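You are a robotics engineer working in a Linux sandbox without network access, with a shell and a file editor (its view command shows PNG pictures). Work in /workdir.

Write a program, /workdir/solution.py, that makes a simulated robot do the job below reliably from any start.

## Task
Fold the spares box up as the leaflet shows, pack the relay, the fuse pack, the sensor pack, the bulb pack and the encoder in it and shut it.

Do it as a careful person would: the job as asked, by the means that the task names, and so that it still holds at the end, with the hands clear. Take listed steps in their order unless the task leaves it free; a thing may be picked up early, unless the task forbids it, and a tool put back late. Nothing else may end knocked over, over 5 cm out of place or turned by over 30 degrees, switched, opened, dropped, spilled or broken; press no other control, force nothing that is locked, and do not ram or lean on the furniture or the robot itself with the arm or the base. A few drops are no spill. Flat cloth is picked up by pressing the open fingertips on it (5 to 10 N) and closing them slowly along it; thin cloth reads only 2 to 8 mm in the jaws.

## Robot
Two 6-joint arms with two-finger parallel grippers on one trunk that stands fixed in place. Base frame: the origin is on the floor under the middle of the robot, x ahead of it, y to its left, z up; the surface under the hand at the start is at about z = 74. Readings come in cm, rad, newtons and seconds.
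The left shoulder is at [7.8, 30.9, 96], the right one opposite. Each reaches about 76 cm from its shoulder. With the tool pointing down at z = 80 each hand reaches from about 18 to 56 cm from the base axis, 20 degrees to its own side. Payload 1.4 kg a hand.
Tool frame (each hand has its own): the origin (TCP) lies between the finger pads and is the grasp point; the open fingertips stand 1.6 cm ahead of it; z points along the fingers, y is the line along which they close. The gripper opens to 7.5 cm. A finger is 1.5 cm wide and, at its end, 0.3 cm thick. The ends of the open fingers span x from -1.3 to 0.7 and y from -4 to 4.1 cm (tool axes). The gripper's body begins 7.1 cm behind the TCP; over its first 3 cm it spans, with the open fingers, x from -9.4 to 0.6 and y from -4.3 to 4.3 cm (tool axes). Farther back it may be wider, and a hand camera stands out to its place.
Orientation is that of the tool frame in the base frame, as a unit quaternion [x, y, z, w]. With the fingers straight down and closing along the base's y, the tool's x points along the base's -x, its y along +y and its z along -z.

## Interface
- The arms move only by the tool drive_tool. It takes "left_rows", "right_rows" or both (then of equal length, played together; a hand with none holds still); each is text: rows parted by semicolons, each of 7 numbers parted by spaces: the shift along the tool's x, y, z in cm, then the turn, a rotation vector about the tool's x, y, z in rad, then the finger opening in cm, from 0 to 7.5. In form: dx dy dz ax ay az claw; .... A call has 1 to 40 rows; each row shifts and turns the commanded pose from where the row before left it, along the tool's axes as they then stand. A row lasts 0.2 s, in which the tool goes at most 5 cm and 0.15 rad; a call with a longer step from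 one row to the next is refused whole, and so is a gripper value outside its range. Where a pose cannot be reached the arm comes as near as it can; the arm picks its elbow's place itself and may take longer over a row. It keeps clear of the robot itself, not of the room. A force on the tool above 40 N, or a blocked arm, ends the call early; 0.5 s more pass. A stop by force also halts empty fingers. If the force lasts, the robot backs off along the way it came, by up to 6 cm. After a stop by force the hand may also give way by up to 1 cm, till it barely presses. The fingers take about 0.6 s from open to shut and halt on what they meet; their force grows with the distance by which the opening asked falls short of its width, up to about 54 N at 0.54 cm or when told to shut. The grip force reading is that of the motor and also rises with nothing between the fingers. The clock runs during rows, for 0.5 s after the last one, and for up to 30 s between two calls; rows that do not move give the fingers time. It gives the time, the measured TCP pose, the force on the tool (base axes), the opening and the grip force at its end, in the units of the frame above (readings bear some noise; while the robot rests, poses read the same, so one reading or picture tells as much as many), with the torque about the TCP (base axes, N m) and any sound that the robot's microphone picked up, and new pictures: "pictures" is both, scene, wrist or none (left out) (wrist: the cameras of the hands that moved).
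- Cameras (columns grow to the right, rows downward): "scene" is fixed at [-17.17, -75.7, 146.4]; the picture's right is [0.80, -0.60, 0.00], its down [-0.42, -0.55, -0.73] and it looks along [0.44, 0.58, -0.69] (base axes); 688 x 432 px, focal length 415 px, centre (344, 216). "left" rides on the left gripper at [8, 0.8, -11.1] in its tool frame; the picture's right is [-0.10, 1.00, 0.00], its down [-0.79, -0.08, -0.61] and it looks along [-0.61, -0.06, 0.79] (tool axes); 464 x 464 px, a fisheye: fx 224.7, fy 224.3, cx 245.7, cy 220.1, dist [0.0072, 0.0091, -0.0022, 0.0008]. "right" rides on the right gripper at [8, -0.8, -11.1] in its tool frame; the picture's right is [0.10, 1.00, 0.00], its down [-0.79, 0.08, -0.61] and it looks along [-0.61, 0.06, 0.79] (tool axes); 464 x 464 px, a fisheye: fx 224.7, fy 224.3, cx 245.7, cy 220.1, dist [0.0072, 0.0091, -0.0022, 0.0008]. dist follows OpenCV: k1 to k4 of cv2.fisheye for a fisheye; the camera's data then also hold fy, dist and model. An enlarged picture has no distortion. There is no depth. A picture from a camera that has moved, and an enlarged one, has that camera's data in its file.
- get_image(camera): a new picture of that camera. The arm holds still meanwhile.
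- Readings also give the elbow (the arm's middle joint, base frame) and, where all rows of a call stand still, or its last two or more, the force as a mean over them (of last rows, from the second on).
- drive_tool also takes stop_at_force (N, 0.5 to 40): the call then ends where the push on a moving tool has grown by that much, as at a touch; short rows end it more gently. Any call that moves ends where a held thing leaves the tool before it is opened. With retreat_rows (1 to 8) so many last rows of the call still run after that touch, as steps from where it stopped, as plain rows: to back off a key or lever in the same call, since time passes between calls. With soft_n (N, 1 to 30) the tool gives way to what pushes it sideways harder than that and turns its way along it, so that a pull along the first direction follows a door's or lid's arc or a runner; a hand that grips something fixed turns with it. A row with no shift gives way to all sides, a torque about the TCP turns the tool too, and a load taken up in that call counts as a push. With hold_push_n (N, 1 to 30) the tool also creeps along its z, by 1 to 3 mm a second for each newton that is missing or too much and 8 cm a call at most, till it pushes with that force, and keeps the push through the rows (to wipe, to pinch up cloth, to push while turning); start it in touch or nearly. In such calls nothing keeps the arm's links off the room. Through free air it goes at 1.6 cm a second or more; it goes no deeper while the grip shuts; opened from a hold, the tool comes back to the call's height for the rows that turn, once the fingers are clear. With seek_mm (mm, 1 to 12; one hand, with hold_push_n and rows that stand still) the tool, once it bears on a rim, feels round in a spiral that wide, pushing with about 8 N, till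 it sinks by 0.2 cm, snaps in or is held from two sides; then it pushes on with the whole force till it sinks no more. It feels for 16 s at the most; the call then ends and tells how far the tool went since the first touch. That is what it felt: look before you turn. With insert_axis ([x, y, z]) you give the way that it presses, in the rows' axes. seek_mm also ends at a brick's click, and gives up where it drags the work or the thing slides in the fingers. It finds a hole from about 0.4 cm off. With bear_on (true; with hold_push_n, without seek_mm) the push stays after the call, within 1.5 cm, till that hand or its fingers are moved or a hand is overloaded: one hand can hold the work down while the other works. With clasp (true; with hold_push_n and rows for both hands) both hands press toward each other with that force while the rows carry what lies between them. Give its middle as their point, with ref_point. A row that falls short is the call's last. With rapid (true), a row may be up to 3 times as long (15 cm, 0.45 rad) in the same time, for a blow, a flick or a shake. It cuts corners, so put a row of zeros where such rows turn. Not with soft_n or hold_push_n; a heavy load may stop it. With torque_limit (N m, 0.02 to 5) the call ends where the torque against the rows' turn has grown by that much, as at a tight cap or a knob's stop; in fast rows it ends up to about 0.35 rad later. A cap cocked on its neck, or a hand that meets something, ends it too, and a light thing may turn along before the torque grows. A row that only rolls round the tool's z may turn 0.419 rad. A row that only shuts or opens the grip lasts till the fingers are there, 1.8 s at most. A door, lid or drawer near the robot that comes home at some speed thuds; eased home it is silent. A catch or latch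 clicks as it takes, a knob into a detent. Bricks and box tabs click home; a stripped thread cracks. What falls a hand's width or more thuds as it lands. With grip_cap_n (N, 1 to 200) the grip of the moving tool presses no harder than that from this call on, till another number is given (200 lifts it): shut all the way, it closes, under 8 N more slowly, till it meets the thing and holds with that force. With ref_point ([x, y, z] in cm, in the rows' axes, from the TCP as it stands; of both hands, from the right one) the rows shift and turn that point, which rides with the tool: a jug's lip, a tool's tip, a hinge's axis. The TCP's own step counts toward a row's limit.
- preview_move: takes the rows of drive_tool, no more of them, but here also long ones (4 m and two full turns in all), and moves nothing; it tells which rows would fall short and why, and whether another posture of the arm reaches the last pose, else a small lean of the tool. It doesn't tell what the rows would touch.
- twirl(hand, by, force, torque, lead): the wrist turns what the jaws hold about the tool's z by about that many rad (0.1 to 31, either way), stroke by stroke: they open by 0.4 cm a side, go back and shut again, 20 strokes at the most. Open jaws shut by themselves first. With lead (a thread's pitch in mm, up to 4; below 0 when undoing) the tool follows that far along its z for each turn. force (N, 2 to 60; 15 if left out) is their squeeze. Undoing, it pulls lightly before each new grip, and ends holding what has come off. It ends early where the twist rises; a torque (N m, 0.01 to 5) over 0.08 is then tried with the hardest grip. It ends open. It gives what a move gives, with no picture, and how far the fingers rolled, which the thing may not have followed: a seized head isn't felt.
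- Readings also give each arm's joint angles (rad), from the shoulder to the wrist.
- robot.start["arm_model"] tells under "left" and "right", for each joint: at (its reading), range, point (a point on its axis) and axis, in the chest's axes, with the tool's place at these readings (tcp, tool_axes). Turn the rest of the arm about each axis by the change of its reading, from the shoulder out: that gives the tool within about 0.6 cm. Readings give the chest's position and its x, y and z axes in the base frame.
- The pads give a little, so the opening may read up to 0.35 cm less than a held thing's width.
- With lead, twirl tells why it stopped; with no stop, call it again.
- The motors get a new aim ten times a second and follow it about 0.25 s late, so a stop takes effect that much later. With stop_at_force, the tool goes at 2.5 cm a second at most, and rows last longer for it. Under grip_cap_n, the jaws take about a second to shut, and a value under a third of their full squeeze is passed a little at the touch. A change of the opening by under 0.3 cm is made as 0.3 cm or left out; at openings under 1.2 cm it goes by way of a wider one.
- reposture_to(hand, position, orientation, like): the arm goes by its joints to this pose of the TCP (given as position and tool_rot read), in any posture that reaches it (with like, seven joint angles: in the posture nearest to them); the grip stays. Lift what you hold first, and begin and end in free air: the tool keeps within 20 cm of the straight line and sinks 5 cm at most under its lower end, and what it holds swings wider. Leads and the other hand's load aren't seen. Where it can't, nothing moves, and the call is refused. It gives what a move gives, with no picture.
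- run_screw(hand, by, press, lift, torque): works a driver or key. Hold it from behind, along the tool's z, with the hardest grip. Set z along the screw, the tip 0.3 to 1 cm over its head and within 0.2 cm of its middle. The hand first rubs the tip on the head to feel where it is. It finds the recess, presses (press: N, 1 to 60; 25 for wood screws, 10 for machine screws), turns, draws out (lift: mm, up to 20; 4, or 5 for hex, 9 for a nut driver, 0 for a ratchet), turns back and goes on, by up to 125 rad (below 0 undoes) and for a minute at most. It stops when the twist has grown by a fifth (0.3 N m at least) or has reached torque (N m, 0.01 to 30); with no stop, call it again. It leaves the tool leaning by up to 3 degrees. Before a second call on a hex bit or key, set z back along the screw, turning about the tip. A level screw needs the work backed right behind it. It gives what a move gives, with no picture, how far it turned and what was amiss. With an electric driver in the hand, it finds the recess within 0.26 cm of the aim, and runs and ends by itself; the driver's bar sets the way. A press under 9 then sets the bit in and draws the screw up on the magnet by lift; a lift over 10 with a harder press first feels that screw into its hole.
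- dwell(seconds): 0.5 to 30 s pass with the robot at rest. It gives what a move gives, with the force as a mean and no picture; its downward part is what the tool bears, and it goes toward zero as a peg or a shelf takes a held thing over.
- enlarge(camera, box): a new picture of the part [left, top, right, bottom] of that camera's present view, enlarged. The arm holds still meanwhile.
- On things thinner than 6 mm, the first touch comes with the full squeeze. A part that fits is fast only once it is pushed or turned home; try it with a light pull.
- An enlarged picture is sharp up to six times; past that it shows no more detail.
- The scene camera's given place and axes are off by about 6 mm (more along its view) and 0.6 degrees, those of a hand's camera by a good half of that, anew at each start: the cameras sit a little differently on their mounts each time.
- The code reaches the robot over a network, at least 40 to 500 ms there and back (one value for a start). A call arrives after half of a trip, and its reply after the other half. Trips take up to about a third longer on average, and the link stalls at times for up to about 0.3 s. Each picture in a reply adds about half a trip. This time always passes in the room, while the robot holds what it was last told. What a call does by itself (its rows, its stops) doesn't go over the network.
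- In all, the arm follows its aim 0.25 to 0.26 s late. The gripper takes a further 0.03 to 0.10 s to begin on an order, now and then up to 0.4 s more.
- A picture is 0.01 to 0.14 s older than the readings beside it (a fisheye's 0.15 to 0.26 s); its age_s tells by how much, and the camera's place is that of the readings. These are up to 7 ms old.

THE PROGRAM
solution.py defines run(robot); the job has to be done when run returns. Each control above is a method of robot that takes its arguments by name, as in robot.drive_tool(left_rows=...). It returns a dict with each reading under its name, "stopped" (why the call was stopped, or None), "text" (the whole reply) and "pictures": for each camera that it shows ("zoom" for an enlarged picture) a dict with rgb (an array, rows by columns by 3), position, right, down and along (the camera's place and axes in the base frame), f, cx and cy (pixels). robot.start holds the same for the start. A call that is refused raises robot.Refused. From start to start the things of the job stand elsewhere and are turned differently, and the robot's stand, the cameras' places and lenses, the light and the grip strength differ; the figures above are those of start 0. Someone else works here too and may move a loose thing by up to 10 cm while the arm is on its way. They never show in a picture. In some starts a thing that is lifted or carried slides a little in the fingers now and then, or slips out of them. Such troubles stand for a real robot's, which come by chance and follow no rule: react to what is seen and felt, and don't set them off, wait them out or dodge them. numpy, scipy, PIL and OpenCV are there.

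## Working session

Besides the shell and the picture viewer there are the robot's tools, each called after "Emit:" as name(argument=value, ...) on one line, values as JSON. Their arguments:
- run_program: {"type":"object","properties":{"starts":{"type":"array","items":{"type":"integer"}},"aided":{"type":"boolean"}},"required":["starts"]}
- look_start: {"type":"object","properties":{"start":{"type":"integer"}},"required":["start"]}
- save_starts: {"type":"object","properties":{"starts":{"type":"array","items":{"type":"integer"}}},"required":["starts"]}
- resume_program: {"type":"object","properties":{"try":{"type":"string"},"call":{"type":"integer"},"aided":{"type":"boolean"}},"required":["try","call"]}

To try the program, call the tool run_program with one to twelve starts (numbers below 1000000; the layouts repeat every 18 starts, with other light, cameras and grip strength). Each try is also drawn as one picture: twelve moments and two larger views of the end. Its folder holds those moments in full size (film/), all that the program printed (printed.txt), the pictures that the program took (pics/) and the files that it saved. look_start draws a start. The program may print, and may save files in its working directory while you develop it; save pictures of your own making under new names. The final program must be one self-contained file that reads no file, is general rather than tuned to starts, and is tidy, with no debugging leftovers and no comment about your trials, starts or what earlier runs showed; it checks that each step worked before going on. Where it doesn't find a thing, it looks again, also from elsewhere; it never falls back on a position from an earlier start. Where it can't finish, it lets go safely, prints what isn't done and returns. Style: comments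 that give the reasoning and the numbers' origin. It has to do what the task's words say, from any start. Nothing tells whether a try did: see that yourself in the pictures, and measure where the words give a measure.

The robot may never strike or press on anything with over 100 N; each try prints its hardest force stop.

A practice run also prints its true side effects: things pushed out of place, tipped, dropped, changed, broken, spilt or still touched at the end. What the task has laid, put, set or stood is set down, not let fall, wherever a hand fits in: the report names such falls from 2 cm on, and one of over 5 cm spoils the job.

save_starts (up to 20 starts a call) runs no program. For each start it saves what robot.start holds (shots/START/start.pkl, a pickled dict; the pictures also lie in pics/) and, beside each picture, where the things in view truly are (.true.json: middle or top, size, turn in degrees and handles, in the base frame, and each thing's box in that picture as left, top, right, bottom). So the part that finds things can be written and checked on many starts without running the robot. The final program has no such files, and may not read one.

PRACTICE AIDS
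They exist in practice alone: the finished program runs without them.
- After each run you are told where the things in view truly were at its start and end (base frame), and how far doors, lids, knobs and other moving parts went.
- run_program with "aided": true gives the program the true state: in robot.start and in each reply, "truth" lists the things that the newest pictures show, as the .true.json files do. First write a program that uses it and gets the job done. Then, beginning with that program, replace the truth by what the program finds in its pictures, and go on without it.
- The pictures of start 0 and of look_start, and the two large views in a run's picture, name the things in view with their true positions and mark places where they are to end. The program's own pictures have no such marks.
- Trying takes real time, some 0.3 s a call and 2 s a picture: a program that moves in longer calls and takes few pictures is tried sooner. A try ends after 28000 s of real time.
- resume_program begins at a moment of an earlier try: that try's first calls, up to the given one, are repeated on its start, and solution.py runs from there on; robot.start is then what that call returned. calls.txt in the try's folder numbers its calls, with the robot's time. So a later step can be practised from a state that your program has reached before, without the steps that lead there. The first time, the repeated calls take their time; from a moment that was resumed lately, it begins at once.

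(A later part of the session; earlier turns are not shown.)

Emit:
run_program(starts=[22,19,21,41,24,30,34,35,33,45,28,25], aided=true)

```text
start 22: the program ran to its end; ended at 1737 s after 768 calls; force stops 0; side effects: none; picture: runs/054_start22/film.png
truly, at the start (base frame, cm): spares box middle [48.2, -28.6, 74.1], turned 163.0 degrees; relay middle [28.7, -5.5, 75.1], turned -143.0 degrees; spares box inside top [48.2, -28.7, 74.3], turned 163.0 degrees; fuse pack middle [43.2, 1.3, 74.9], turned -2.0 degrees; sensor pack middle [51.6, -0.4, 75.1], turned -1.0 degrees; bulb pack middle [60.1, -6.6, 75.0], turned -58.0 degrees; encoder middle [33.5, 5.2, 75.2], turned -160.0 degrees; test plate middle [46.6, 47.5, 75.5], turned -90.0 degrees; heat sink middle [35.1, 27.0, 75.5], turned -90.0 degrees; spares box right side middle [36.7, -25.1, 74.1], turned to 0.0 degrees (shut 90.0, open 0.0); red memory module middle [45.4, 24.2, 76.4], turned -90.0 degrees; spares box right back ear middle [33.7, -35.2, 74.1], turned to 0.0 degrees (shut 90.0, open 0.0); red memory module middle [49.4, 24.2, 76.4], turned -90.0 degrees; spares box right front ear middle [39.8, -14.8, 74.1], turned to -0.0 degrees (shut 90.0, open 0.0); yellow power module middle [53.4, 24.2, 76.6], turned 0.0 degrees; blue graphics card middle [57.4, 24.2, 77.7], turned 180.0 degrees
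truly, at the end (base frame, cm): spares box middle [36.7, -12.0, 74.1], turned -178.0 degrees; relay middle [36.5, -17.4, 75.4], turned 90.0 degrees; spares box inside top [36.7, -12.1, 74.3], turned -178.0 degrees; fuse pack middle [36.1, -9.9, 75.2], turned 90.0 degrees; sensor pack middle [31.3, -10.0, 75.4], turned 93.0 degrees; bulb pack middle [41.2, -8.4, 75.3], turned -88.0 degrees; encoder middle [31.6, -17.5, 75.5], turned -34.0 degrees; red memory module middle [45.4, 24.2, 76.4], turned -90.0 degrees; red memory module middle [49.4, 24.2, 76.4], turned -90.0 degrees; processor fan middle [35.1, 16.0, 74.7], turned -90.0 degrees; yellow power module middle [53.4, 24.2, 76.6], turned 0.0 degrees; blue graphics card middle [57.4, 24.2, 77.7], turned 180.0 degrees; parts holder middle [51.6, 21.0, 75.3], turned -90.0 degrees; processor middle [46.1, 13.2, 76.0], turned -90.0 degrees; spares box right back ear middle [30.0, -20.0, 76.6], turned to 89.4 degrees (shut 90.0, open 0.0)
truly, parts that move: spares box right side turns from 90 (shut) to 0 (open) degrees: 0 at the start, 0 to 137.9 on the way, 89.6 at the end; spares box right back ear turns from 90 (shut) to 0 (open) degrees: 0 at the start, -7 to 146.2 on the way, 89.4 at the end; spares box right front ear turns from 90 (shut) to 0 (open) degrees: -0 at the start, -7 to 158.8 on the way, 89.6 at the end; spares box back wall turns from 90 (shut) to 0 (open) degrees: -0 at the start, -1.6 to 87.3 on the way, 87.3 at the end; spares box right lid wing turns from 90 (shut) to 0 (open) degrees: 0 at the start, 0 to 149.6 on the way, 89 at the end; spares box front wall turns from 90 (shut) to 0 (open) degrees: -0 at the start, -0.2 to 91 on the way, 89.4 at the end; spares box wall top turns from 90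 (shut) to 0 (open) degrees: -0 at the start, -0 to 98.3 on the way, 83.4 at the end; spares box left back ear turns from 90 (shut) to 0 (open) degrees: 0 at the start, -7.7 to 155.4 on the way, 89.6 at the end
ALL DONE 2

start 19: the program ran to its end; ended at 1625 s after 726 calls; force stops 7, the hardest at 40 N; side effects: none; picture: runs/054_start19/film.png
truly, at the start (base frame, cm): spares box middle [40.8, -22.2, 74.1], turned -155.0 degrees; relay middle [37.3, 10.0, 75.1], turned 3.0 degrees; spares box inside top [40.9, -22.4, 74.3], turned -155.0 degrees; fuse pack middle [26.8, 10.7, 74.9], turned -119.0 degrees; sensor pack middle [33.6, 2.3, 75.1], turned 0.0 degrees; bulb pack middle [52.1, 8.0, 75.0], turned -111.0 degrees; encoder middle [51.3, 0.8, 75.2], turned -63.0 degrees; spares box right side middle [29.8, -27.3, 74.1], turned to 0.0 degrees (shut 90.0, open 0.0); spares box front wall middle [36.3, -12.6, 74.1], turned to -0.0 degrees (shut 90.0, open 0.0); spares box right front ear middle [25.3, -17.6, 74.1], turned to -0.0 degrees (shut 90.0, open 0.0); spares box wall top middle [35.2, -10.1, 74.1], turned to -0.0 degrees (shut 90.0, open 0.0); spares box inner wall middle [34.0, -7.7, 74.1], turned to 0.0 degrees (shut 90.0, open 0.0); spares box back wall middle [45.2, -31.8, 74.1], turned to -0.0 degrees (shut 90.0, open 0.0); spares box right back ear middle [34.3, -36.8, 74.1], turned to 0.0 degrees (shut 90.0, open 0.0); spares box left side middle [51.7, -17.1, 74.1], turned to 0.0 degrees (shut 90.0, open 0.0); spares box left front ear middle [47.2, -7.4, 74.1], turned to -0.0 degrees (shut 90.0, open 0.0)
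truly, at the end (base frame, cm): spares box middle [36.7, -21.6, 74.1], turned -178.0 degrees; relay middle [40.9, -18.1, 75.4], turned 91.0 degrees; spares box inside top [36.7, -21.8, 74.3], turned -178.0 degrees; fuse pack middle [36.3, -26.0, 75.2], turned -88.0 degrees; sensor pack middle [31.5, -19.6, 75.4], turned -90.0 degrees; bulb pack middle [36.2, -19.0, 75.3], turned -87.0 degrees; encoder middle [31.6, -26.8, 75.5], turned -118.0 degrees; heat sink middle [30.1, 32.0, 75.5], turned -90.0 degrees; red memory module middle [40.4, 29.2, 76.4], turned -90.0 degrees; test plate middle [41.6, 52.5, 75.5], turned -90.0 degrees; red memory module middle [44.4, 29.2, 76.4], turned -90.0 degrees; yellow power module middle [48.4, 29.2, 76.6], turned 0.0 degrees; spares box right back ear middle [30.0, -29.7, 76.6], turned to 90.0 degrees (shut 90.0, open 0.0); processor fan middle [30.1, 21.0, 74.7], turned -90.0 degrees; blue graphics card middle [52.4, 29.2, 77.7], turned 180.0 degrees; parts holder middle [46.6, 26.0, 75.3], turned -90.0 degrees
truly, parts that move: spares box right side turns from 90 (shut) to 0 (open) degrees: 0 at the start, 0 to 137.8 on the way, 89.6 at the end; spares box front wall turns from 90 (shut) to 0 (open) degrees: -0 at the start, -0.2 to 90.6 on the way, 89.4 at the end; spares box right front ear turns from 90 (shut) to 0 (open) degrees: -0 at the start, -6.8 to 139.1 on the way, 89.6 at the end; spares box wall top turns from 90 (shut) to 0 (open) degrees: -0 at the start, -0.1 to 98.3 on the way, 83 at the end; spares box inner wall turns from 90 (shut) to 0 (open) degrees: 0 at the start, -0.1 to 109.5 on the way, 96.1 at the end; spares box back wall turns from 90 (shut) to 0 (open) degrees: -0 at the start, -0.5 to 19.2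 on the way, 19.1 at the end; spares box right back ear turns from 90 (shut) to 0 (open) degrees: 0 at the start, -6.8 to 157.8 on the way, 90 at the end; spares box left side turns from 90 (shut) to 0 (open) degrees: 0 at the start, 0 to 144 on the way, 89.8 at the end
ALL DONE 2

start 21: the program ran to its end; ended at 1969 s after 845 calls; force stops 0; side effects: none; picture: runs/054_start21/film.png
truly, at the start (base frame, cm): spares box middle [39.9, -5.3, 74.1], turned 159.0 degrees; relay middle [31.7, 17.0, 75.1], turned 62.0 degrees; spares box inside top [39.8, -5.5, 74.3], turned 159.0 degrees; fuse pack middle [42.0, 24.6, 74.9], turned 57.0 degrees; sensor pack middle [50.2, 22.0, 75.1], turned 42.0 degrees; bulb pack middle [31.6, 27.1, 75.0], turned 131.0 degrees; encoder middle [67.1, 23.1, 75.2], turned -4.0 degrees; spares box right side middle [28.6, -1.1, 74.1], turned to 0.0 degrees (shut 90.0, open 0.0); spares box right back ear middle [24.9, -11.0, 74.1], turned to 0.0 degrees (shut 90.0, open 0.0); spares box right front ear middle [32.3, 8.9, 74.1], turned to -0.0 degrees (shut 90.0, open 0.0); spares box back wall middle [36.2, -15.2, 74.1], turned to -0.0 degrees (shut 90.0, open 0.0); spares box front wall middle [43.6, 4.6, 74.1], turned to -0.0 degrees (shut 90.0, open 0.0); processor fan middle [35.1, 36.0, 74.7], turned -90.0 degrees; spares box wall top middle [44.5, 7.1, 74.1], turned to -0.0 degrees (shut 90.0, open 0.0); spares box right lid wing middle [22.2, -21.1, 74.1], turned to 0.0 degrees (shut 90.0, open 0.0); processor middle [46.1, 33.2, 76.0], turned -90.0 degrees
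truly, at the end (base frame, cm): spares box middle [35.6, -6.3, 74.1], turned -175.0 degrees; relay middle [31.1, -12.0, 75.4], turned -85.0 degrees; spares box inside top [35.6, -6.5, 74.3], turned -175.0 degrees; fuse pack middle [35.4, -3.3, 75.2], turned -86.0 degrees; sensor pack middle [30.4, -4.6, 75.4], turned -86.0 degrees; bulb pack middle [40.4, -2.9, 75.3], turned 95.0 degrees; encoder middle [35.7, -10.5, 75.5], turned -87.0 degrees; heat sink middle [35.1, 47.0, 75.5], turned -90.0 degrees; processor fan middle [35.1, 36.0, 74.7], turned -90.0 degrees; red memory module middle [45.4, 44.2, 76.4], turned -90.0 degrees; processor middle [46.1, 33.2, 76.0], turned -90.0 degrees; red memory module middle [49.4, 44.2, 76.4], turned -90.0 degrees; yellow power module middle [53.4, 44.2, 76.6], turned 0.0 degrees; parts holder middle [51.6, 41.0, 75.3], turned -90.0 degrees; blue graphics card middle [57.4, 44.2, 77.7], turned 180.0 degrees; purple licence dongle middle [57.8, 33.2, 76.9], turned -90.0 degrees
truly, parts that move: spares box right side turns from 90 (shut) to 0 (open) degrees: 0 at the start, 0 to 137.9 on the way, 89.6 at the end; spares box right back ear turns from 90 (shut) to 0 (open) degrees: 0 at the start, -7.1 to 145.2 on the way, 89.4 at the end; spares box right front ear turns from 90 (shut) to 0 (open) degrees: -0 at the start, -7.1 to 169.2 on the way, 89.6 at the end; spares box back wall turns from 90 (shut) to 0 (open) degrees: -0 at the start, -0.9 to 87.3 on the way, 87.3 at the end; spares box front wall turns from 90 (shut) to 0 (open) degrees: -0 at the start, -9.2 to 90.6 on the way, 89.4 at the end; spares box wall top turns from 90 (shut) to 0 (open) degrees: -0 at the start, -0.1 to 98.2 on the way, 84 at the end; spares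 box right lid wing turns from 90 (shut) to 0 (open) degrees: 0 at the start, 0 to 149.6 on the way, 88.9 at the end; spares box inner wall turns from 90 (shut) to 0 (open) degrees: -0 at the start, -0.1 to 105.9 on the way, 95.1 at the end
ALL DONE 2

start 41: the program ran to its end; ended at 1789 s after 821 calls; force stops 2, the hardest at 40 N; side effects: none; picture: runs/054_start41/film.png
truly, at the start (base frame, cm): spares box middle [37.7, -9.3, 74.1], turned -167.0 degrees; relay middle [53.0, -0.2, 75.1], turned -76.0 degrees; spares box inside top [37.8, -9.5, 74.3], turned -167.0 degrees; fuse pack middle [32.6, 15.1, 74.9], turned -113.0 degrees; sensor pack middle [20.3, 13.5, 75.1], turned 58.0 degrees; bulb pack middle [46.0, 16.3, 75.0], turned 172.0 degrees; encoder middle [55.0, 15.5, 75.2], turned 41.0 degrees; processor middle [36.1, 23.2, 76.0], turned -90.0 degrees; coin cell middle [42.1, 23.2, 76.0], turned -90.0 degrees; spares box right side middle [26.0, -12.0, 74.1], turned to 0.0 degrees (shut 90.0, open 0.0); purple licence dongle middle [47.8, 23.2, 76.9], turned -90.0 degrees; processor fan middle [25.1, 26.0, 74.7], turned -90.0 degrees; spares box right front ear middle [23.5, -1.6, 74.1], turned to -0.0 degrees (shut 90.0, open 0.0); spares box front wall middle [35.3, 1.0, 74.1], turned to -0.0 degrees (shut 90.0, open 0.0); red memory module middle [35.4, 34.2, 76.4], turned -90.0 degrees; spares box inner wall middle [34.1, 6.3, 74.1], turned to 0.0 degrees (shut 90.0, open 0.0)
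truly, at the end (base frame, cm): spares box inside top [43.3, -7.8, 74.3], turned 180.0 degrees; red memory module middle [39.4, 34.2, 76.4], turned -90.0 degrees; yellow power module middle [43.4, 34.2, 76.6], turned 0.0 degrees; blue graphics card middle [47.4, 34.2, 77.7], turned 180.0 degrees; parts holder middle [41.6, 31.0, 75.3], turned -90.0 degrees; processor middle [36.1, 23.2, 76.0], turned -90.0 degrees; coin cell middle [42.1, 23.2, 76.0], turned -90.0 degrees; purple licence dongle middle [47.8, 23.2, 76.9], turned -90.0 degrees; leaflet middle [66.0, 57.5, 87.3], turned -90.0 degrees
truly, parts that move: spares box right side turns from 90 (shut) to 0 (open) degrees: 0 at the start, 0 to 139.7 on the way, 89.6 at the end; spares box right front ear turns from 90 (shut) to 0 (open) degrees: -0 at the start, -10.8 to 152.2 on the way, 89.6 at the end; spares box front wall turns from 90 (shut) to 0 (open) degrees: -0 at the start, -0.2 to 90.6 on the way, 89.5 at the end; spares box inner wall turns from 90 (shut) to 0 (open) degrees: 0 at the start, 0 to 106.4 on the way, 97.5 at the end; spares box right back ear turns from 90 (shut) to 0 (open) degrees: 0 at the start, -10.7 to 157.6 on the way, 93.8 at the end; spares box back wall turns from 90 (shut) to 0 (open) degrees: -0 at the start, -1 to 90.7 on the way, 90.6 at the end; spares box wall top turns from 90 (shut) to 0 (open) degrees: -0 at the start, -0 to 98.7 on the way, 81.6 at the end; spares box left side turns from 90 (shut) to 0 (open) degrees: 0 at the start, 0 to 134.8 on the way, 89.6 at the end
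ALL DONE 2

start 24: the program ran to its end; ended at 1583 s after 640 calls; force stops 0; side effects: none; picture: runs/054_start24/film.png
truly, at the start (base frame, cm): spares box middle [41.3, -9.2, 74.1], turned -175.0 degrees; relay middle [25.2, 11.2, 75.1], turned -124.0 degrees; spares box inside top [41.3, -9.4, 74.3], turned -175.0 degrees; fuse pack middle [32.4, 21.8, 74.9], turned -107.0 degrees; sensor pack middle [41.8, 17.6, 75.1], turned -118.0 degrees; bulb pack middle [64.5, 19.7, 75.0], turned 35.0 degrees; encoder middle [33.7, 14.4, 75.2], turned -2.0 degrees; spares box right side middle [29.3, -10.2, 74.1], turned to 0.0 degrees (shut 90.0, open 0.0); spares box right front ear middle [28.4, 0.5, 74.1], turned to -0.0 degrees (shut 90.0, open 0.0); spares box right back ear middle [30.2, -20.7, 74.1], turned to 0.0 degrees (shut 90.0, open 0.0); processor fan middle [30.1, 31.0, 74.7], turned -90.0 degrees; processor middle [41.1, 28.2, 76.0], turned -90.0 degrees; spares box inner wall middle [40.0, 6.7, 74.1], turned to 0.0 degrees (shut 90.0, open 0.0); spares box front wall middle [40.4, 1.3, 74.1], turned to -0.0 degrees (shut 90.0, open 0.0); spares box wall top middle [40.2, 4.1, 74.1], turned to -0.0 degrees (shut 90.0, open 0.0); spares box back wall middle [42.2, -19.8, 74.1], turned to -0.0 degrees (shut 90.0, open 0.0)
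truly, at the end (base frame, cm): spares box middle [34.4, -15.2, 74.2], turned 171.0 degrees; relay middle [52.0, 18.8, 75.1], turned 90.0 degrees; sensor pack middle [41.8, 17.6, 75.1], turned -118.0 degrees; bulb pack middle [64.5, 19.7, 75.0], turned 35.0 degrees; heat sink middle [30.1, 42.0, 75.5], turned -90.0 degrees; red memory module middle [40.4, 39.2, 76.4], turned -90.0 degrees; spares box lid flap middle [29.9, -45.1, 74.2], turned to 0.1 degrees (shut 90.0, open 0.0); red memory module middle [44.4, 39.2, 76.4], turned -90.0 degrees; yellow power module middle [48.4, 39.2, 76.6], turned 0.0 degrees; spares box right lid wing middle [20.4, -34.2, 74.2], turned to 0.5 degrees (shut 90.0, open 0.0); processor middle [41.1, 28.2, 76.0], turned -90.0 degrees; spares box lid middle [31.4, -35.6, 74.1], turned to -0.0 degrees (shut 90.0, open 0.0); blue graphics card middle [52.4, 39.2, 77.7], turned 180.0 degrees; parts holder middle [46.6, 36.0, 75.3], turned -90.0 degrees; coin cell middle [47.1, 28.2, 76.0], turned -90.0 degrees; spares box left lid wing middle [42.2, -37.5, 74.2], turned to 0.4 degrees (shut 90.0, open 0.0)
truly, parts that move: spares box right side turns from 90 (shut) to 0 (open) degrees: 0 at the start, 0 to 134.5 on the way, 80.2 at the end; spares box right front ear turns from 90 (shut) to 0 (open) degrees: -0 at the start, -0.6 to 146.8 on the way, 88.3 at the end; spares box right back ear turns from 90 (shut) to 0 (open) degrees: 0 at the start, -0.6 to 158.7 on the way, 90.6 at the end; spares box inner wall turns from 90 (shut) to 0 (open) degrees: 0 at the start, 0 to 62.6 on the way, 26.3 at the end; spares box front wall turns from 90 (shut) to 0 (open) degrees: -0 at the start, -0.8 to 7.1 on the way, -0 at the end; spares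 box wall top turns from 90 (shut) to 0 (open) degrees: -0 at the start, -0.1 to 98.9 on the way, 47.5 at the end; spares box back wall turns from 90 (shut) to 0 (open) degrees: -0 at the start, -1.5 to 0.6 on the way, 0 at the end; spares box left back ear turns from 90 (shut) to 0 (open) degrees: 0 at the start, -9.8 to 150.2 on the way, 88.5 at the end
FAILED Failed('the front wall is not between the fingers')

start 30: the program ran to its end; ended at 1918 s after 826 calls; force stops 3, the hardest at 42 N; side effects: none; picture: runs/054_start30/film.png
truly, at the start (base frame, cm): spares box middle [45.9, -13.4, 74.1], turned -152.0 degrees; relay middle [31.7, 14.6, 75.1], turned 59.0 degrees; spares box inside top [46.0, -13.5, 74.3], turned -152.0 degrees; fuse pack middle [55.7, 9.4, 74.9], turned 108.0 degrees; sensor pack middle [39.1, 16.7, 75.1], turned -53.0 degrees; bulb pack middle [48.6, 12.1, 75.0], turned 65.0 degrees; encoder middle [64.6, 7.3, 75.2], turned 46.0 degrees; spares box right front ear middle [30.2, -9.5, 74.1], turned to -0.0 degrees (shut 90.0, open 0.0); spares box front wall middle [40.9, -4.0, 74.1], turned to -0.0 degrees (shut 90.0, open 0.0); spares box wall top middle [39.6, -1.6, 74.1], turned to -0.0 degrees (shut 90.0, open 0.0); spares box inner wall middle [38.4, 0.8, 74.1], turned to 0.0 degrees (shut 90.0, open 0.0); spares box right side middle [35.2, -19.0, 74.1], turned to 0.0 degrees (shut 90.0, open 0.0); processor fan middle [40.1, 26.0, 74.7], turned -90.0 degrees; spares box right back ear middle [40.2, -28.3, 74.1], turned to 0.0 degrees (shut 90.0, open 0.0); spares box left front ear middle [51.5, 1.8, 74.1], turned to -0.0 degrees (shut 90.0, open 0.0); spares box back wall middle [50.8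, -22.7, 74.1], turned to -0.0 degrees (shut 90.0, open 0.0)
truly, at the end (base frame, cm): spares box inside top [40.3, -8.2, 74.3], turned 177.0 degrees; heat sink middle [40.1, 37.0, 75.5], turned -90.0 degrees; processor fan middle [40.1, 26.0, 74.7], turned -90.0 degrees; red memory module middle [50.4, 34.2, 76.4], turned -90.0 degrees; red memory module middle [54.4, 34.2, 76.4], turned -90.0 degrees; test plate middle [51.6, 57.5, 75.5], turned -90.0 degrees; processor middle [51.1, 23.2, 76.0], turned -90.0 degrees; yellow power module middle [58.4, 34.2, 76.6], turned 0.0 degrees; parts holder middle [56.6, 31.0, 75.3], turned -90.0 degrees; blue graphics card middle [62.4, 34.2, 77.7], turned -180.0 degrees; coin cell middle [57.1, 23.2, 76.0], turned -90.0 degrees
truly, parts that move: spares box right front ear turns from 90 (shut) to 0 (open) degrees: -0 at the start, -13.1 to 140.2 on the way, 89.6 at the end; spares box front wall turns from 90 (shut) to 0 (open) degrees: -0 at the start, -0.2 to 90.6 on the way, 89.4 at the end; spares box wall top turns from 90 (shut) to 0 (open) degrees: -0 at the start, -0.1 to 99 on the way, 83.9 at the end; spares box inner wall turns from 90 (shut) to 0 (open) degrees: 0 at the start, 0 to 109.3 on the way, 95.2 at the end; spares box right side turns from 90 (shut) to 0 (open) degrees: 0 at the start, 0 to 140.8 on the way, 89.5 at the end; spares box right back ear turns from 90 (shut) to 0 (open) degrees: 0 at the start, -13.1 to 151.8 on the way, 90 at the end; spares box left front ear turns from 90 (shut) to 0 (open) degrees: -0 at the start, -0.8 to 143.7 on the way, 90.7 at the end; spares box back wall turns from 90 (shut) to 0 (open) degrees: -0 at the start, -1.1 to 90.4 on the way, 90.4 at the end
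ALL DONE 2

start 34: the program ran to its end; ended at 1449 s after 696 calls; force stops 0; side effects: none; picture: runs/054_start34/film.png
truly, at the start (base frame, cm): spares box middle [44.1, -20.2, 74.1], turned 150.0 degrees; relay middle [42.6, 9.9, 75.1], turned 27.0 degrees; spares box inside top [44.0, -20.4, 74.3], turned 150.0 degrees; fuse pack middle [34.7, 4.4, 74.9], turned 15.0 degrees; sensor pack middle [67.3, -12.5, 75.1], turned -4.0 degrees; bulb pack middle [52.0, 2.5, 75.0], turned 77.0 degrees; encoder middle [58.9, 3.8, 75.2], turned 70.0 degrees; spares box back wall middle [38.8, -29.4, 74.1], turned to -0.0 degrees (shut 90.0, open 0.0); spares box right back ear middle [28.4, -23.4, 74.1], turned to 0.0 degrees (shut 90.0, open 0.0); processor fan middle [40.1, 16.0, 74.7], turned -90.0 degrees; spares box right side middle [33.6, -14.2, 74.1], turned to 0.0 degrees (shut 90.0, open 0.0); spares box lid middle [33.8, -38.1, 74.1], turned to 0.0 degrees (shut 90.0, open 0.0); spares box right lid wing middle [24.1, -32.9, 74.1], turned to 0.0 degrees (shut 90.0, open 0.0); spares box left back ear middle [49.3, -35.4, 74.1], turned to 0.0 degrees (shut 90.0, open 0.0); heat sink middle [40.1, 27.0, 75.5], turned -90.0 degrees; spares box right front ear middle [39.0, -4.9, 74.1], turned to -0.0 degrees (shut 90.0, open 0.0)
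truly, at the end (base frame, cm): spares box middle [39.1, -10.9, 74.1], turned -171.0 degrees; relay middle [44.5, -15.6, 75.4], turned 97.0 degrees; spares box inside top [39.2, -11.0, 74.3], turned -171.0 degrees; fuse pack middle [34.4, -16.2, 75.2], turned 98.0 degrees; sensor pack middle [33.6, -8.7, 75.4], turned 99.0 degrees; bulb pack middle [38.2, -8.5, 75.3], turned 98.0 degrees; encoder middle [43.2, -7.2, 75.5], turned 153.0 degrees; heat sink middle [40.1, 27.0, 75.5], turned -90.0 degrees; test plate middle [51.6, 47.5, 75.5], turned -90.0 degrees; red memory module middle [50.4, 24.2, 76.4], turned -90.0 degrees; red memory module middle [54.4, 24.2, 76.4], turned -90.0 degrees; processor fan middle [40.1, 16.0, 74.7], turned -90.0 degrees; spares box right back ear middle [33.6, -19.7, 76.5], turned to 89.4 degrees (shut 90.0, open 0.0); yellow power module middle [58.4, 24.2, 76.6], turned 0.0 degrees
truly, parts that move: spares box back wall turns from 90 (shut) to 0 (open) degrees: -0 at the start, -1.3 to 90.5 on the way, 90.5 at the end; spares box right back ear turns from 90 (shut) to 0 (open) degrees: 0 at the start, -1.1 to 149.2 on the way, 89.4 at the end; spares box right side turns from 90 (shut) to 0 (open) degrees: 0 at the start, 0 to 134.8 on the way, 90.8 at the end; spares box lid turns from 90 (shut) to 0 (open) degrees: 0 at the start, -1.1 to 92.4 on the way, 91.3 at the end; spares box right lid wing turns from 90 (shut) to 0 (open) degrees: 0 at the start, 0 to 152.9 on the way, 89.2 at the end; spares box left back ear turns from 90 (shut) to 0 (open) degrees: 0 at the start, -9.1 to 150.2 on the way, 78.4 at the end; spares box right front ear turns from 90 (shut) to 0 (open) degrees: -0 at the start, -1.1 to 144.5 on the way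, 89.6 at the end; spares box left side turns from 90 (shut) to 0 (open) degrees: 0 at the start, 0 to 138.9 on the way, 89.6 at the end
ALL DONE 2

start 35: the program ran to its end; ended at 1620 s after 675 calls; force stops 2, the hardest at 40 N; side effects: none; picture: runs/054_start35/film.png
truly, at the start (base frame, cm): spares box middle [39.9, -12.5, 74.1], turned 154.0 degrees; relay middle [29.3, 21.8, 75.1], turned 90.0 degrees; spares box inside top [39.8, -12.7, 74.3], turned 154.0 degrees; fuse pack middle [22.9, 12.3, 74.9], turned 36.0 degrees; sensor pack middle [33.9, 12.2, 75.1], turned 84.0 degrees; bulb pack middle [66.1, 18.2, 75.0], turned -96.0 degrees; encoder middle [55.9, 17.6, 75.2], turned 4.0 degrees; spares box right side middle [29.0, -7.2, 74.1], turned to 0.0 degrees (shut 90.0, open 0.0); spares box right back ear middle [24.4, -16.6, 74.1], turned to 0.0 degrees (shut 90.0, open 0.0); spares box back wall middle [35.2, -22.0, 74.1], turned to -0.0 degrees (shut 90.0, open 0.0); spares box right front ear middle [33.8, 2.4, 74.1], turned to -0.0 degrees (shut 90.0, open 0.0); spares box front wall middle [44.5, -3.0, 74.1], turned to -0.0 degrees (shut 90.0, open 0.0); spares box wall top middle [45.7, -0.6, 74.1], turned to -0.0 degrees (shut 90.0, open 0.0); spares box right lid wing middle [20.7, -26.4, 74.1], turned to 0.0 degrees (shut 90.0, open 0.0); spares box lid middle [30.8, -31.0, 74.1], turned to 0.0 degrees (shut 90.0, open 0.0); spares box left side middle [50.7, -17.8, 74.1], turned to 0.0 degrees (shut 90.0, open 0.0)
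truly, at the end (base frame, cm): spares box middle [43.5, -4.0, 74.1], turned 172.0 degrees; heat sink middle [30.1, 42.0, 75.5], turned -90.0 degrees; red memory module middle [40.4, 39.2, 76.4], turned -90.0 degrees; red memory module middle [44.4, 39.2, 76.4], turned -90.0 degrees; processor fan middle [30.1, 31.0, 74.7], turned -90.0 degrees; yellow power module middle [48.4, 39.2, 76.6], turned 0.0 degrees; processor middle [41.1, 28.2, 76.0], turned -90.0 degrees; blue graphics card middle [52.4, 39.2, 77.7], turned 180.0 degrees; parts holder middle [46.6, 36.0, 75.3], turned -90.0 degrees; test plate middle [41.6, 62.5, 75.5], turned -90.0 degrees; purple licence dongle middle [52.8, 28.2, 76.9], turned -90.0 degrees
truly, parts that move: spares box right side turns from 90 (shut) to 0 (open) degrees: 0 at the start, 0 to 139.4 on the way, 90.7 at the end; spares box right back ear turns from 90 (shut) to 0 (open) degrees: 0 at the start, -10 to 148.3 on the way, 89.5 at the end; spares box back wall turns from 90 (shut) to 0 (open) degrees: -0 at the start, -0.9 to 87.3 on the way, 87.3 at the end; spares box right front ear turns from 90 (shut) to 0 (open) degrees: -0 at the start, -10.1 to 168 on the way, 89.6 at the end; spares box front wall turns from 90 (shut) to 0 (open) degrees: -0 at the start, -0.2 to 90.6 on the way, 89.4 at the end; spares box wall top turns from 90 (shut) to 0 (open) degrees: -0 at the start, -0.1 to 98.2 on the way, 91 at the end; spares box right lid wing turns from 90 (shut) to 0 (open) degrees: 0 at the start, 0 to 147.9 on the way, 88 at the end; spares box lid turns from 90 (shut) to 0 (open) degrees: 0 at the start, -1 to 93.6 on the way, 92.1 at the end
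ALL DONE 2

start 33: the program ran to its end; ended at 439 s after 156 calls; force stops 1, the hardest at 40 N; side effects: none; picture: runs/054_start33/film.png
truly, at the start (base frame, cm): spares box middle [30.9, -26.5, 74.1], turned 154.0 degrees; relay middle [18.0, -9.4, 75.1], turned -74.0 degrees; spares box inside top [30.8, -26.7, 74.3], turned 154.0 degrees; fuse pack middle [32.8, -2.8, 74.9], turned -31.0 degrees; sensor pack middle [42.1, 0.5, 75.1], turned 68.0 degrees; bulb pack middle [20.8, 6.1, 75.0], turned -78.0 degrees; encoder middle [32.0, 4.5, 75.2], turned -89.0 degrees; spares box back wall middle [26.2, -36.0, 74.1], turned to -0.0 degrees (shut 90.0, open 0.0); spares box right side middle [20.0, -21.2, 74.1], turned to 0.0 degrees (shut 90.0, open 0.0); spares box front wall middle [35.5, -17.0, 74.1], turned to -0.0 degrees (shut 90.0, open 0.0); processor middle [36.1, 13.2, 76.0], turned -90.0 degrees; spares box right back ear middle [15.4, -30.7, 74.1], turned to 0.0 degrees (shut 90.0, open 0.0); processor fan middle [25.1, 16.0, 74.7], turned -90.0 degrees; spares box left side middle [41.7, -31.8, 74.1], turned to 0.0 degrees (shut 90.0, open 0.0); spares box wall top middle [36.7, -14.6, 74.1], turned to -0.0 degrees (shut 90.0, open 0.0); spares box right front ear middle [24.8, -11.6, 74.1], turned to -0.0 degrees (shut 90.0, open 0.0)
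truly, at the end (base frame, cm): spares box middle [29.8, -26.7, 74.2], turned 155.0 degrees; relay middle [18.0, -9.4, 75.1], turned -74.0 degrees; spares box inside top [29.7, -26.9, 74.3], turned 155.0 degrees; fuse pack middle [54.0, -49.5, 74.9], turned -132.0 degrees; sensor pack middle [46.8, -56.3, 75.1], turned -132.0 degrees; bulb pack middle [20.8, 6.1, 75.0], turned -78.0 degrees; encoder middle [32.0, 4.5, 75.2], turned -89.0 degrees; spares box lid middle [21.2, -45.5, 74.1], turned to 0.0 degrees (shut 90.0, open 0.0); spares box left lid wing middle [31.1, -50.3, 74.2], turned to 0.0 degrees (shut 90.0, open 0.0); spares box left back ear middle [34.7, -40.5, 76.5], turned to -8.4 degrees (shut 90.0, open 0.0); spares box lid flap middle [17.2, -54.2, 74.1], turned to 0.0 degrees (shut 90.0, open 0.0); test plate middle [36.6, 47.5, 75.5], turned -90.0 degrees; spares box back wall middle [25.4, -36.3, 74.2], turned to -0.0 degrees (shut 90.0, open 0.0); spares box right lid wing middle [11.0, -41.1, 74.1], turned to -0.0 degrees (shut 90.0, open 0.0); red memory module middle [39.4, 24.2, 76.4], turned -90.0 degrees; spares box left side middle [38.8, -30.8, 76.6], turned to 85.0 degrees (shut 90.0, open 0.0)
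truly, parts that move: spares box back wall turns from 90 (shut) to 0 (open) degrees: -0 at the start, -0 to 0.1 on the way, -0 at the end; spares box right side turns from 90 (shut) to 0 (open) degrees: 0 at the start, 0 to 0 on the way, 0 at the end; spares box front wall turns from 90 (shut) to 0 (open) degrees: -0 at the start, -0 to 0.3 on the way, 0.1 at the end; spares box right back ear turns from 90 (shut) to 0 (open) degrees: 0 at the start, 0 to 0.1 on the way, 0.1 at the end; spares box left side turns from 90 (shut) to 0 (open) degrees: 0 at the start, 0 to 143.9 on the way, 85 at the end; spares box wall top turns from 90 (shut) to 0 (open) degrees: -0 at the start, -0 to -0 on the way, -0 at the end; spares box right front ear turns from 90 (shut) to 0 (open) degrees: -0 at the start, -0 to -0 on the way, 0 at the end; spares box left back ear turns from 90 (shut) to 0 (open) degrees: 0 at the start, -21.8 to 0 on the way, -8.4 at the end
FAILED Failed("the relay can't be got out of the way")

start 45: the program ran to its end; ended at 1419 s after 659 calls; force stops 2, the hardest at 40 N; side effects: none; picture: runs/054_start45/film.png
truly, at the start (base frame, cm): spares box middle [45.8, -9.4, 74.1], turned 157.0 degrees; relay middle [65.9, 4.6, 75.1], turned -47.0 degrees; spares box inside top [45.7, -9.6, 74.3], turned 157.0 degrees; fuse pack middle [39.6, 20.5, 74.9], turned 161.0 degrees; sensor pack middle [52.5, 17.0, 75.1], turned -106.0 degrees; bulb pack middle [61.1, 20.3, 75.0], turned -158.0 degrees; encoder middle [76.1, 13.2, 75.2], turned -155.0 degrees; spares box right side middle [34.6, -4.7, 74.1], turned to 0.0 degrees (shut 90.0, open 0.0); spares box right back ear middle [30.6, -14.4, 74.1], turned to 0.0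 degrees (shut 90.0, open 0.0); spares box back wall middle [41.6, -19.2, 74.1], turned to -0.0 degrees (shut 90.0, open 0.0); spares box right front ear middle [38.8, 5.2, 74.1], turned to -0.0 degrees (shut 90.0, open 0.0); spares box right lid wing middle [27.4, -24.4, 74.1], turned to 0.0 degrees (shut 90.0, open 0.0); spares box lid middle [37.7, -28.4, 74.1], turned to 0.0 degrees (shut 90.0, open 0.0); spares box front wall middle [49.9, 0.3, 74.1], turned to -0.0 degrees (shut 90.0, open 0.0); spares box wall top middle [50.9, 2.9, 74.1], turned to -0.0 degrees (shut 90.0, open 0.0); processor fan middle [40.1, 31.0, 74.7], turned -90.0 degrees
truly, at the end (base frame, cm): spares box middle [40.0, 1.6, 74.1], turned -146.0 degrees; relay middle [42.7, 6.8, 75.4], turned -57.0 degrees; spares box inside top [40.1, 1.5, 74.3], turned -146.0 degrees; fuse pack middle [38.0, 4.5, 75.2], turned 125.0 degrees; sensor pack middle [34.2, 1.1, 75.4], turned -56.0 degrees; bulb pack middle [46.1, 1.3, 75.3], turned 125.0 degrees; encoder middle [38.1, -5.4, 75.5], turned 134.0 degrees; heat sink middle [40.1, 42.0, 75.5], turned -90.0 degrees; processor fan middle [40.1, 31.0, 74.7], turned -90.0 degrees; red memory module middle [50.4, 39.2, 76.4], turned -90.0 degrees; red memory module middle [54.4, 39.2, 76.4], turned -90.0 degrees; processor middle [51.1, 28.2, 76.0], turned -90.0 degrees; yellow power module middle [58.4, 39.2, 76.6], turned 0.0 degrees; parts holder middle [56.6, 36.0, 75.3], turned -90.0 degrees; blue graphics card middle [62.4, 39.2, 77.7], turned -180.0 degrees; test plate middle [51.6, 62.5, 75.5], turned -90.0 degrees
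truly, parts that move: spares box right side turns from 90 (shut) to 0 (open) degrees: 0 at the start, 0 to 139.3 on the way, 89.5 at the end; spares box right back ear turns from 90 (shut) to 0 (open) degrees: 0 at the start, -10 to 145.5 on the way, 89.4 at the end; spares box back wall turns from 90 (shut) to 0 (open) degrees: -0 at the start, -1.1 to 87.3 on the way, 87.3 at the end; spares box right front ear turns from 90 (shut) to 0 (open) degrees: -0 at the start, -10 to 160 on the way, 90.9 at the end; spares box right lid wing turns from 90 (shut) to 0 (open) degrees: 0 at the start, 0 to 148.3 on the way, 87.8 at the end; spares box lid turns from 90 (shut) to 0 (open) degrees: 0 at the start, -0.9 to 92 on the way, 91.8 at the end; spares box front wall turns from 90 (shut) to 0 (open) degrees: -0 at the start, -0.2 to 90.6 on the way, 89.4 at the end; spares box wall top turns from 90 (shut) to 0 (open) degrees: -0 at the start, -0 to 98 on the way, 85.2 at the end
ALL DONE 2

start 28: the program ran to its end; ended at 1766 s after 807 calls; force stops 1, the hardest at 40 N; side effects: none; picture: runs/054_start28/film.png
truly, at the start (base frame, cm): spares box middle [49.5, -7.0, 74.1], turned 172.0 degrees; relay middle [29.2, 10.0, 75.1], turned 120.0 degrees; spares box inside top [49.5, -7.2, 74.3], turned 172.0 degrees; fuse pack middle [39.2, 20.4, 74.9], turned -155.0 degrees; sensor pack middle [31.1, 2.4, 75.1], turned -98.0 degrees; bulb pack middle [22.6, 20.7, 75.0], turned -130.0 degrees; encoder middle [55.8, 18.1, 75.2], turned -101.0 degrees; spares box right side middle [37.5, -5.4, 74.1], turned to 0.0 degrees (shut 90.0, open 0.0); spares box right back ear middle [36.1, -15.8, 74.1], turned to 0.0 degrees (shut 90.0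, open 0.0); spares box right front ear middle [39.0, 5.3, 74.1], turned to -0.0 degrees (shut 90.0, open 0.0); spares box back wall middle [48.1, -17.5, 74.1], turned to -0.0 degrees (shut 90.0, open 0.0); spares box right lid wing middle [35.7, -26.3, 74.1], turned to 0.0 degrees (shut 90.0, open 0.0); processor middle [41.1, 28.2, 76.0], turned -90.0 degrees; processor fan middle [30.1, 31.0, 74.7], turned -90.0 degrees; spares box front wall middle [50.9, 3.5, 74.1], turned to -0.0 degrees (shut 90.0, open 0.0); spares box lid middle [46.7, -27.5, 74.1], turned to 0.0 degrees (shut 90.0, open 0.0)
truly, at the end (base frame, cm): relay middle [40.2, -13.6, 75.4], turned -88.0 degrees; spares box inside top [41.6, -7.6, 74.3], turned -178.0 degrees; heat sink middle [30.1, 42.0, 75.5], turned -90.0 degrees; red memory module middle [40.4, 39.2, 76.4], turned -90.0 degrees; red memory module middle [44.4, 39.2, 76.4], turned -90.0 degrees; processor fan middle [30.1, 31.0, 74.7], turned -90.0 degrees; yellow power module middle [48.4, 39.2, 76.6], turned 0.0 degrees; processor middle [41.1, 28.2, 76.0], turned -90.0 degrees; blue graphics card middle [52.4, 39.2, 77.7], turned 180.0 degrees; parts holder middle [46.6, 36.0, 75.3], turned -90.0 degrees; coin cell middle [47.1, 28.2, 76.0], turned -90.0 degrees; purple licence dongle middle [52.8, 28.2, 76.9], turned -90.0 degrees; test plate middle [41.6, 62.5, 75.5], turned -90.0 degrees
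truly, parts that move: spares box right side turns from 90 (shut) to 0 (open) degrees: 0 at the start, 0 to 134.3 on the way, 89.5 at the end; spares box right back ear turns from 90 (shut) to 0 (open) degrees: 0 at the start, -0.3 to 146.7 on the way, 91.6 at the end; spares box right front ear turns from 90 (shut) to 0 (open) degrees: -0 at the start, -0.4 to 153.7 on the way, 89.6 at the end; spares box back wall turns from 90 (shut) to 0 (open) degrees: -0 at the start, -0.5 to 90.5 on the way, 90.5 at the end; spares box right lid wing turns from 90 (shut) to 0 (open) degrees: 0 at the start, 0 to 147.2 on the way, 87.8 at the end; spares box front wall turns from 90 (shut) to 0 (open) degrees: -0 at the start, -0.3 to 90.5 on the way, 89.5 at the end; spares box lid turns from 90 (shut) to 0 (open) degrees: 0 at the start, -0.8 to 92.1 on the way, 91.9 at the end; spares box lid flap turns from 90 (shut) to 0 (open) degrees: 0 at the start, 0 to 126.8 on the way, 88.4 at the end
ALL DONE 2

start 25: the program ran to its end; ended at 1520 s after 721 calls; force stops 2, the hardest at 40 N; side effects: none; picture: runs/054_start25/film.png
truly, at the start (base frame, cm): spares box middle [31.1, -15.5, 74.1], turned 151.0 degrees; relay middle [19.9, 14.6, 75.1], turned 97.0 degrees; spares box inside top [31.1, -15.6, 74.3], turned 151.0 degrees; fuse pack middle [25.3, 15.9, 74.9], turned -90.0 degrees; sensor pack middle [35.5, 14.5, 75.1], turned -55.0 degrees; bulb pack middle [42.6, 5.8, 75.0], turned -102.0 degrees; encoder middle [49.5, 2.0, 75.2], turned 91.0 degrees; processor middle [36.1, 23.2, 76.0], turned -90.0 degrees; spares box right side middle [20.6, -9.6, 74.1], turned to 0.0 degrees (shut 90.0, open 0.0); coin cell middle [42.1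, 23.2, 76.0], turned -90.0 degrees; spares box right front ear middle [25.8, -0.2, 74.1], turned to -0.0 degrees (shut 90.0, open 0.0); processor fan middle [25.1, 26.0, 74.7], turned -90.0 degrees; spares box front wall middle [36.3, -6.2, 74.1], turned to -0.0 degrees (shut 90.0, open 0.0); purple licence dongle middle [47.8, 23.2, 76.9], turned -90.0 degrees; spares box wall top middle [37.6, -3.8, 74.1], turned to -0.0 degrees (shut 90.0, open 0.0); spares box right back ear middle [15.5, -18.8, 74.1], turned to 0.0 degrees (shut 90.0, open 0.0)
truly, at the end (base frame, cm): spares box middle [36.9, -12.6, 74.1], turned 178.0 degrees; heat sink middle [25.1, 37.0, 75.5], turned -90.0 degrees; red memory module middle [39.4, 34.2, 76.4], turned -90.0 degrees; yellow power module middle [43.4, 34.2, 76.6], turned 0.0 degrees; blue graphics card middle [47.4, 34.2, 77.7], turned 180.0 degrees; parts holder middle [41.6, 31.0, 75.3], turned -90.0 degrees; test plate middle [36.6, 57.5, 75.5], turned -90.0 degrees; processor fan middle [25.1, 26.0, 74.7], turned -90.0 degrees; processor middle [36.1, 23.2, 76.0], turned -90.0 degrees; coin cell middle [42.1, 23.2, 76.0], turned -90.0 degrees; purple licence dongle middle [47.8, 23.2, 76.9], turned -90.0 degrees; leaflet middle [66.0, 57.5, 87.3], turned -90.0 degrees; spares box back wall middle [36.5, -20.8, 76.6], turned to 87.4 degrees (shut 90.0, open 0.0)
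truly, parts that move: spares box right side turns from 90 (shut) to 0 (open) degrees: 0 at the start, 0 to 140.8 on the way, 89.5 at the end; spares box right front ear turns from 90 (shut) to 0 (open) degrees: -0 at the start, -13 to 152.7 on the way, 89.6 at the end; spares box front wall turns from 90 (shut) to 0 (open) degrees: -0 at the start, -0.2 to 90.8 on the way, 89.4 at the end; spares box wall top turns from 90 (shut) to 0 (open) degrees: -0 at the start, -0 to 98.6 on the way, 84.5 at the end; spares box right back ear turns from 90 (shut) to 0 (open) degrees: 0 at the start, -13 to 151.8 on the way, 90.2 at the end; spares box inner wall turns from 90 (shut) to 0 (open) degrees: -0 at the start, -0 to 109.3 on the way, 94.6 at the end; spares box back wall turns from 90 (shut) to 0 (open) degrees: -0 at the start, -1.5 to 87.4 on the way, 87.4 at the end; spares box left side turns from 90 (shut) to 0 (open) degrees: 0 at the start, 0 to 135 on the way, 90.4 at the end
ALL DONE 2
```

```bash
cd /workdir && for s in 22 19 21 41 24 30 34 35 33 45 28 25; do echo "== $s"; grep -E "FAILED|=====" runs/054_start$s/log.txt | sed -e 's/===== \(.\{9\}\).*/[\1]/' -e 's/ *FAILED the//' | tr '\n' ';' | cut -c1-900; echo; done; grep -vE "^    goal|holder at|^  T\[|^  look" runs/054_start33/log.txt | cut -c1-200 | tail -40
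```

```text
== 22
[finding t];[folding t];[turning t];[raising t]; left hand did not get to the work (out of reach);[folding t];[raising t];[packing t];[shutting ];

== 19
[finding t];[folding t];[turning t];[raising t];[folding t]; right wing does not stay up;[raising t];[packing t];[shutting ];

== 21
[finding t];[folding t]; right side does not stay up;[turning t]; left hand was stopped at the right front ear;[raising t];[folding t]; left wing does not stay up; right wing does not stay up; right wing does not stay up; right wing does not stay up; right wing does not stay up;[raising t];[packing t];[shutting ];

== 41
[finding t];[folding t];[turning t];[raising t];[folding t];[raising t];[packing t]; bulb pack has been moved;[shutting ]; lid's wings do not go in; lid's wings do not go in;

== 24
[finding t];[folding t];[turning t];[raising t]; front wall does not come up; front wall does not come up; front wall does not come up; front wall does not come up; front wall does not come up; front wall is not between the fingers; front wall is not between the fingers; front wall is not between the fingers;

== 30
[finding t];[folding t]; right side does not stay up; right side does not stay up;[turning t];[raising t];[folding t]; hands can't get to the box;[raising t];[packing t];[shutting ];

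== 34
[finding t];[folding t]; right side does not stay up;[turning t]; fuse pack is not in the fingers;[raising t];[folding t]; right wing does not stay up;[raising t];[packing t];[shutting ];

== 35
[finding t];[folding t];[turning t];[raising t];[folding t];[raising t];[packing t];[shutting ];

== 33
[finding t];[folding t]; relay can't be got out of the way; relay can't be got out of the way; relay can't be got out of the way; relay can't be got out of the way; relay can't be got out of the way; relay can't be got out of the way; relay can't be got out of the way; relay can't be got out of the way; relay can't be got out of the way; relay can't be got out of the way; relay can't be got out of the way; relay can't be got out of the way; relay can't be got out of the way; relay can't be got out of the way; relay can't be got out of the way; relay can't be got out of the way; relay can't be got out of the way; relay can't be got out of the way; relay can't be got out of the way; relay can't be got out of the way; relay can't be got out of the way; relay can't be got out of the way; relay can't be got out of the way; relay can't be got out of the way; relay can't be got out of the way; 

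== 45
[finding t];[folding t];[turning t];[raising t];[folding t];[raising t];[packing t];[shutting ];

== 28
[finding t];[folding t];[turning t]; left hand was stopped on its way; box or an item has been moved;[raising t]; front wall springs open;[folding t];[raising t];[packing t]; bulb pack does not come along;[shutting ];

== 25
[finding t];[folding t];[turning t];[raising t];[folding t]; right wing does not stay up; right wing does not stay up;[raising t];[packing t];[shutting ];

  plan: here None there 3.3 ('Fold', 'right side', -5, 42, 'right', 1, 0)
   FAILED the relay can't be got out of the way
   FAILED the relay can't be got out of the way
   FAILED the relay can't be got out of the way
   FAILED the relay can't be got out of the way
  plan: here None there 3.3 ('Fold', 'right side', -5, 42, 'right', 1, 0)
   FAILED the relay can't be got out of the way
   FAILED the relay can't be got out of the way
   FAILED the relay can't be got out of the way
   FAILED the relay can't be got out of the way
  plan: here None there 3.4 ('Fold', 'right side', -5, 49, 'right', 1, 0)
   FAILED the relay can't be got out of the way
   FAILED the relay can't be got out of the way
   FAILED the relay can't be got out of the way
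   FAILED the relay can't be got out of the way
^^^^^^^^^^^^^^^^^^^^^^^^^^^^^^^^^^^^^^^^^^^^^^^^^^^^^^^^^^^^^^^^^^^^^^^^^^^^^^^^^^^^^
  File "solution.py", line 1577, in until
    step()
    ~~~~^^
  File "solution.py", line 1875, in once
    way, _ = self.plan(lambda: [way for n in todo() for way in combinations(
             ~~~~~~~~~^^^^^^^^^^^^^^^^^^^^^^^^^^^^^^^^^^^^^^^^^^^^^^^^^^^^^^
        Fold, self.box, name=[n], station=[s * (.6 if "wing" in n else 1) for s in stations], tilt=tilts, **Astride.CHOICES)])
        ^^^^^^^^^^^^^^^^^^^^^^^^^^^^^^^^^^^^^^^^^^^^^^^^^^^^^^^^^^^^^^^^^^^^^^^^^^^^^^^^^^^^^^^^^^^^^^^^^^^^^^^^^^^^^^^^^^^^^^
  File "solution.py", line 1697, in plan
    self.clear([(w, goal) for w in (there.way, there.holder, drawer) if w] + [(drawer, self.box.base)] * bool(drawer),
    ~~~~~~~~~~^^^^^^^^^^^^^^^^^^^^^^^^^^^^^^^^^^^^^^^^^^^^^^^^^^^^^^^^^^^^^^^^^^^^^^^^^^^^^^^^^^^^^^^^^^^^^^^^^^^^^^^^
               planner.sweep(goal) if drawer else NOTHING)
               ^^^^^^^^^^^^^^^^^^^^^^^^^^^^^^^^^^^^^^^^^^^
  File "solution.py", line 2135, in clear
    self.until(lambda: not todo() or len(moving) > 8, once, lambda: self.seek(moving[-1]) if moving else None, 3)
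    ~~~~~~~~~~^^^^^^^^^^^^^^^^^^^^^^^^^^^^^^^^^^^^^^^^^^^^^^^^^^^^^^^^^^^^^^^^^^^^^^^^^^^^^^^^^^^^^^^^^^^^^^^^^^^
  File "solution.py", line 1577, in until
    step()
    ~~~~^^
  File "solution.py", line 2133, in once
    raise Failed("the %s can't be got out of the way" % todo()[0].name)
<run_path>.Failed: the relay can't be got out of the way

END 439s
```

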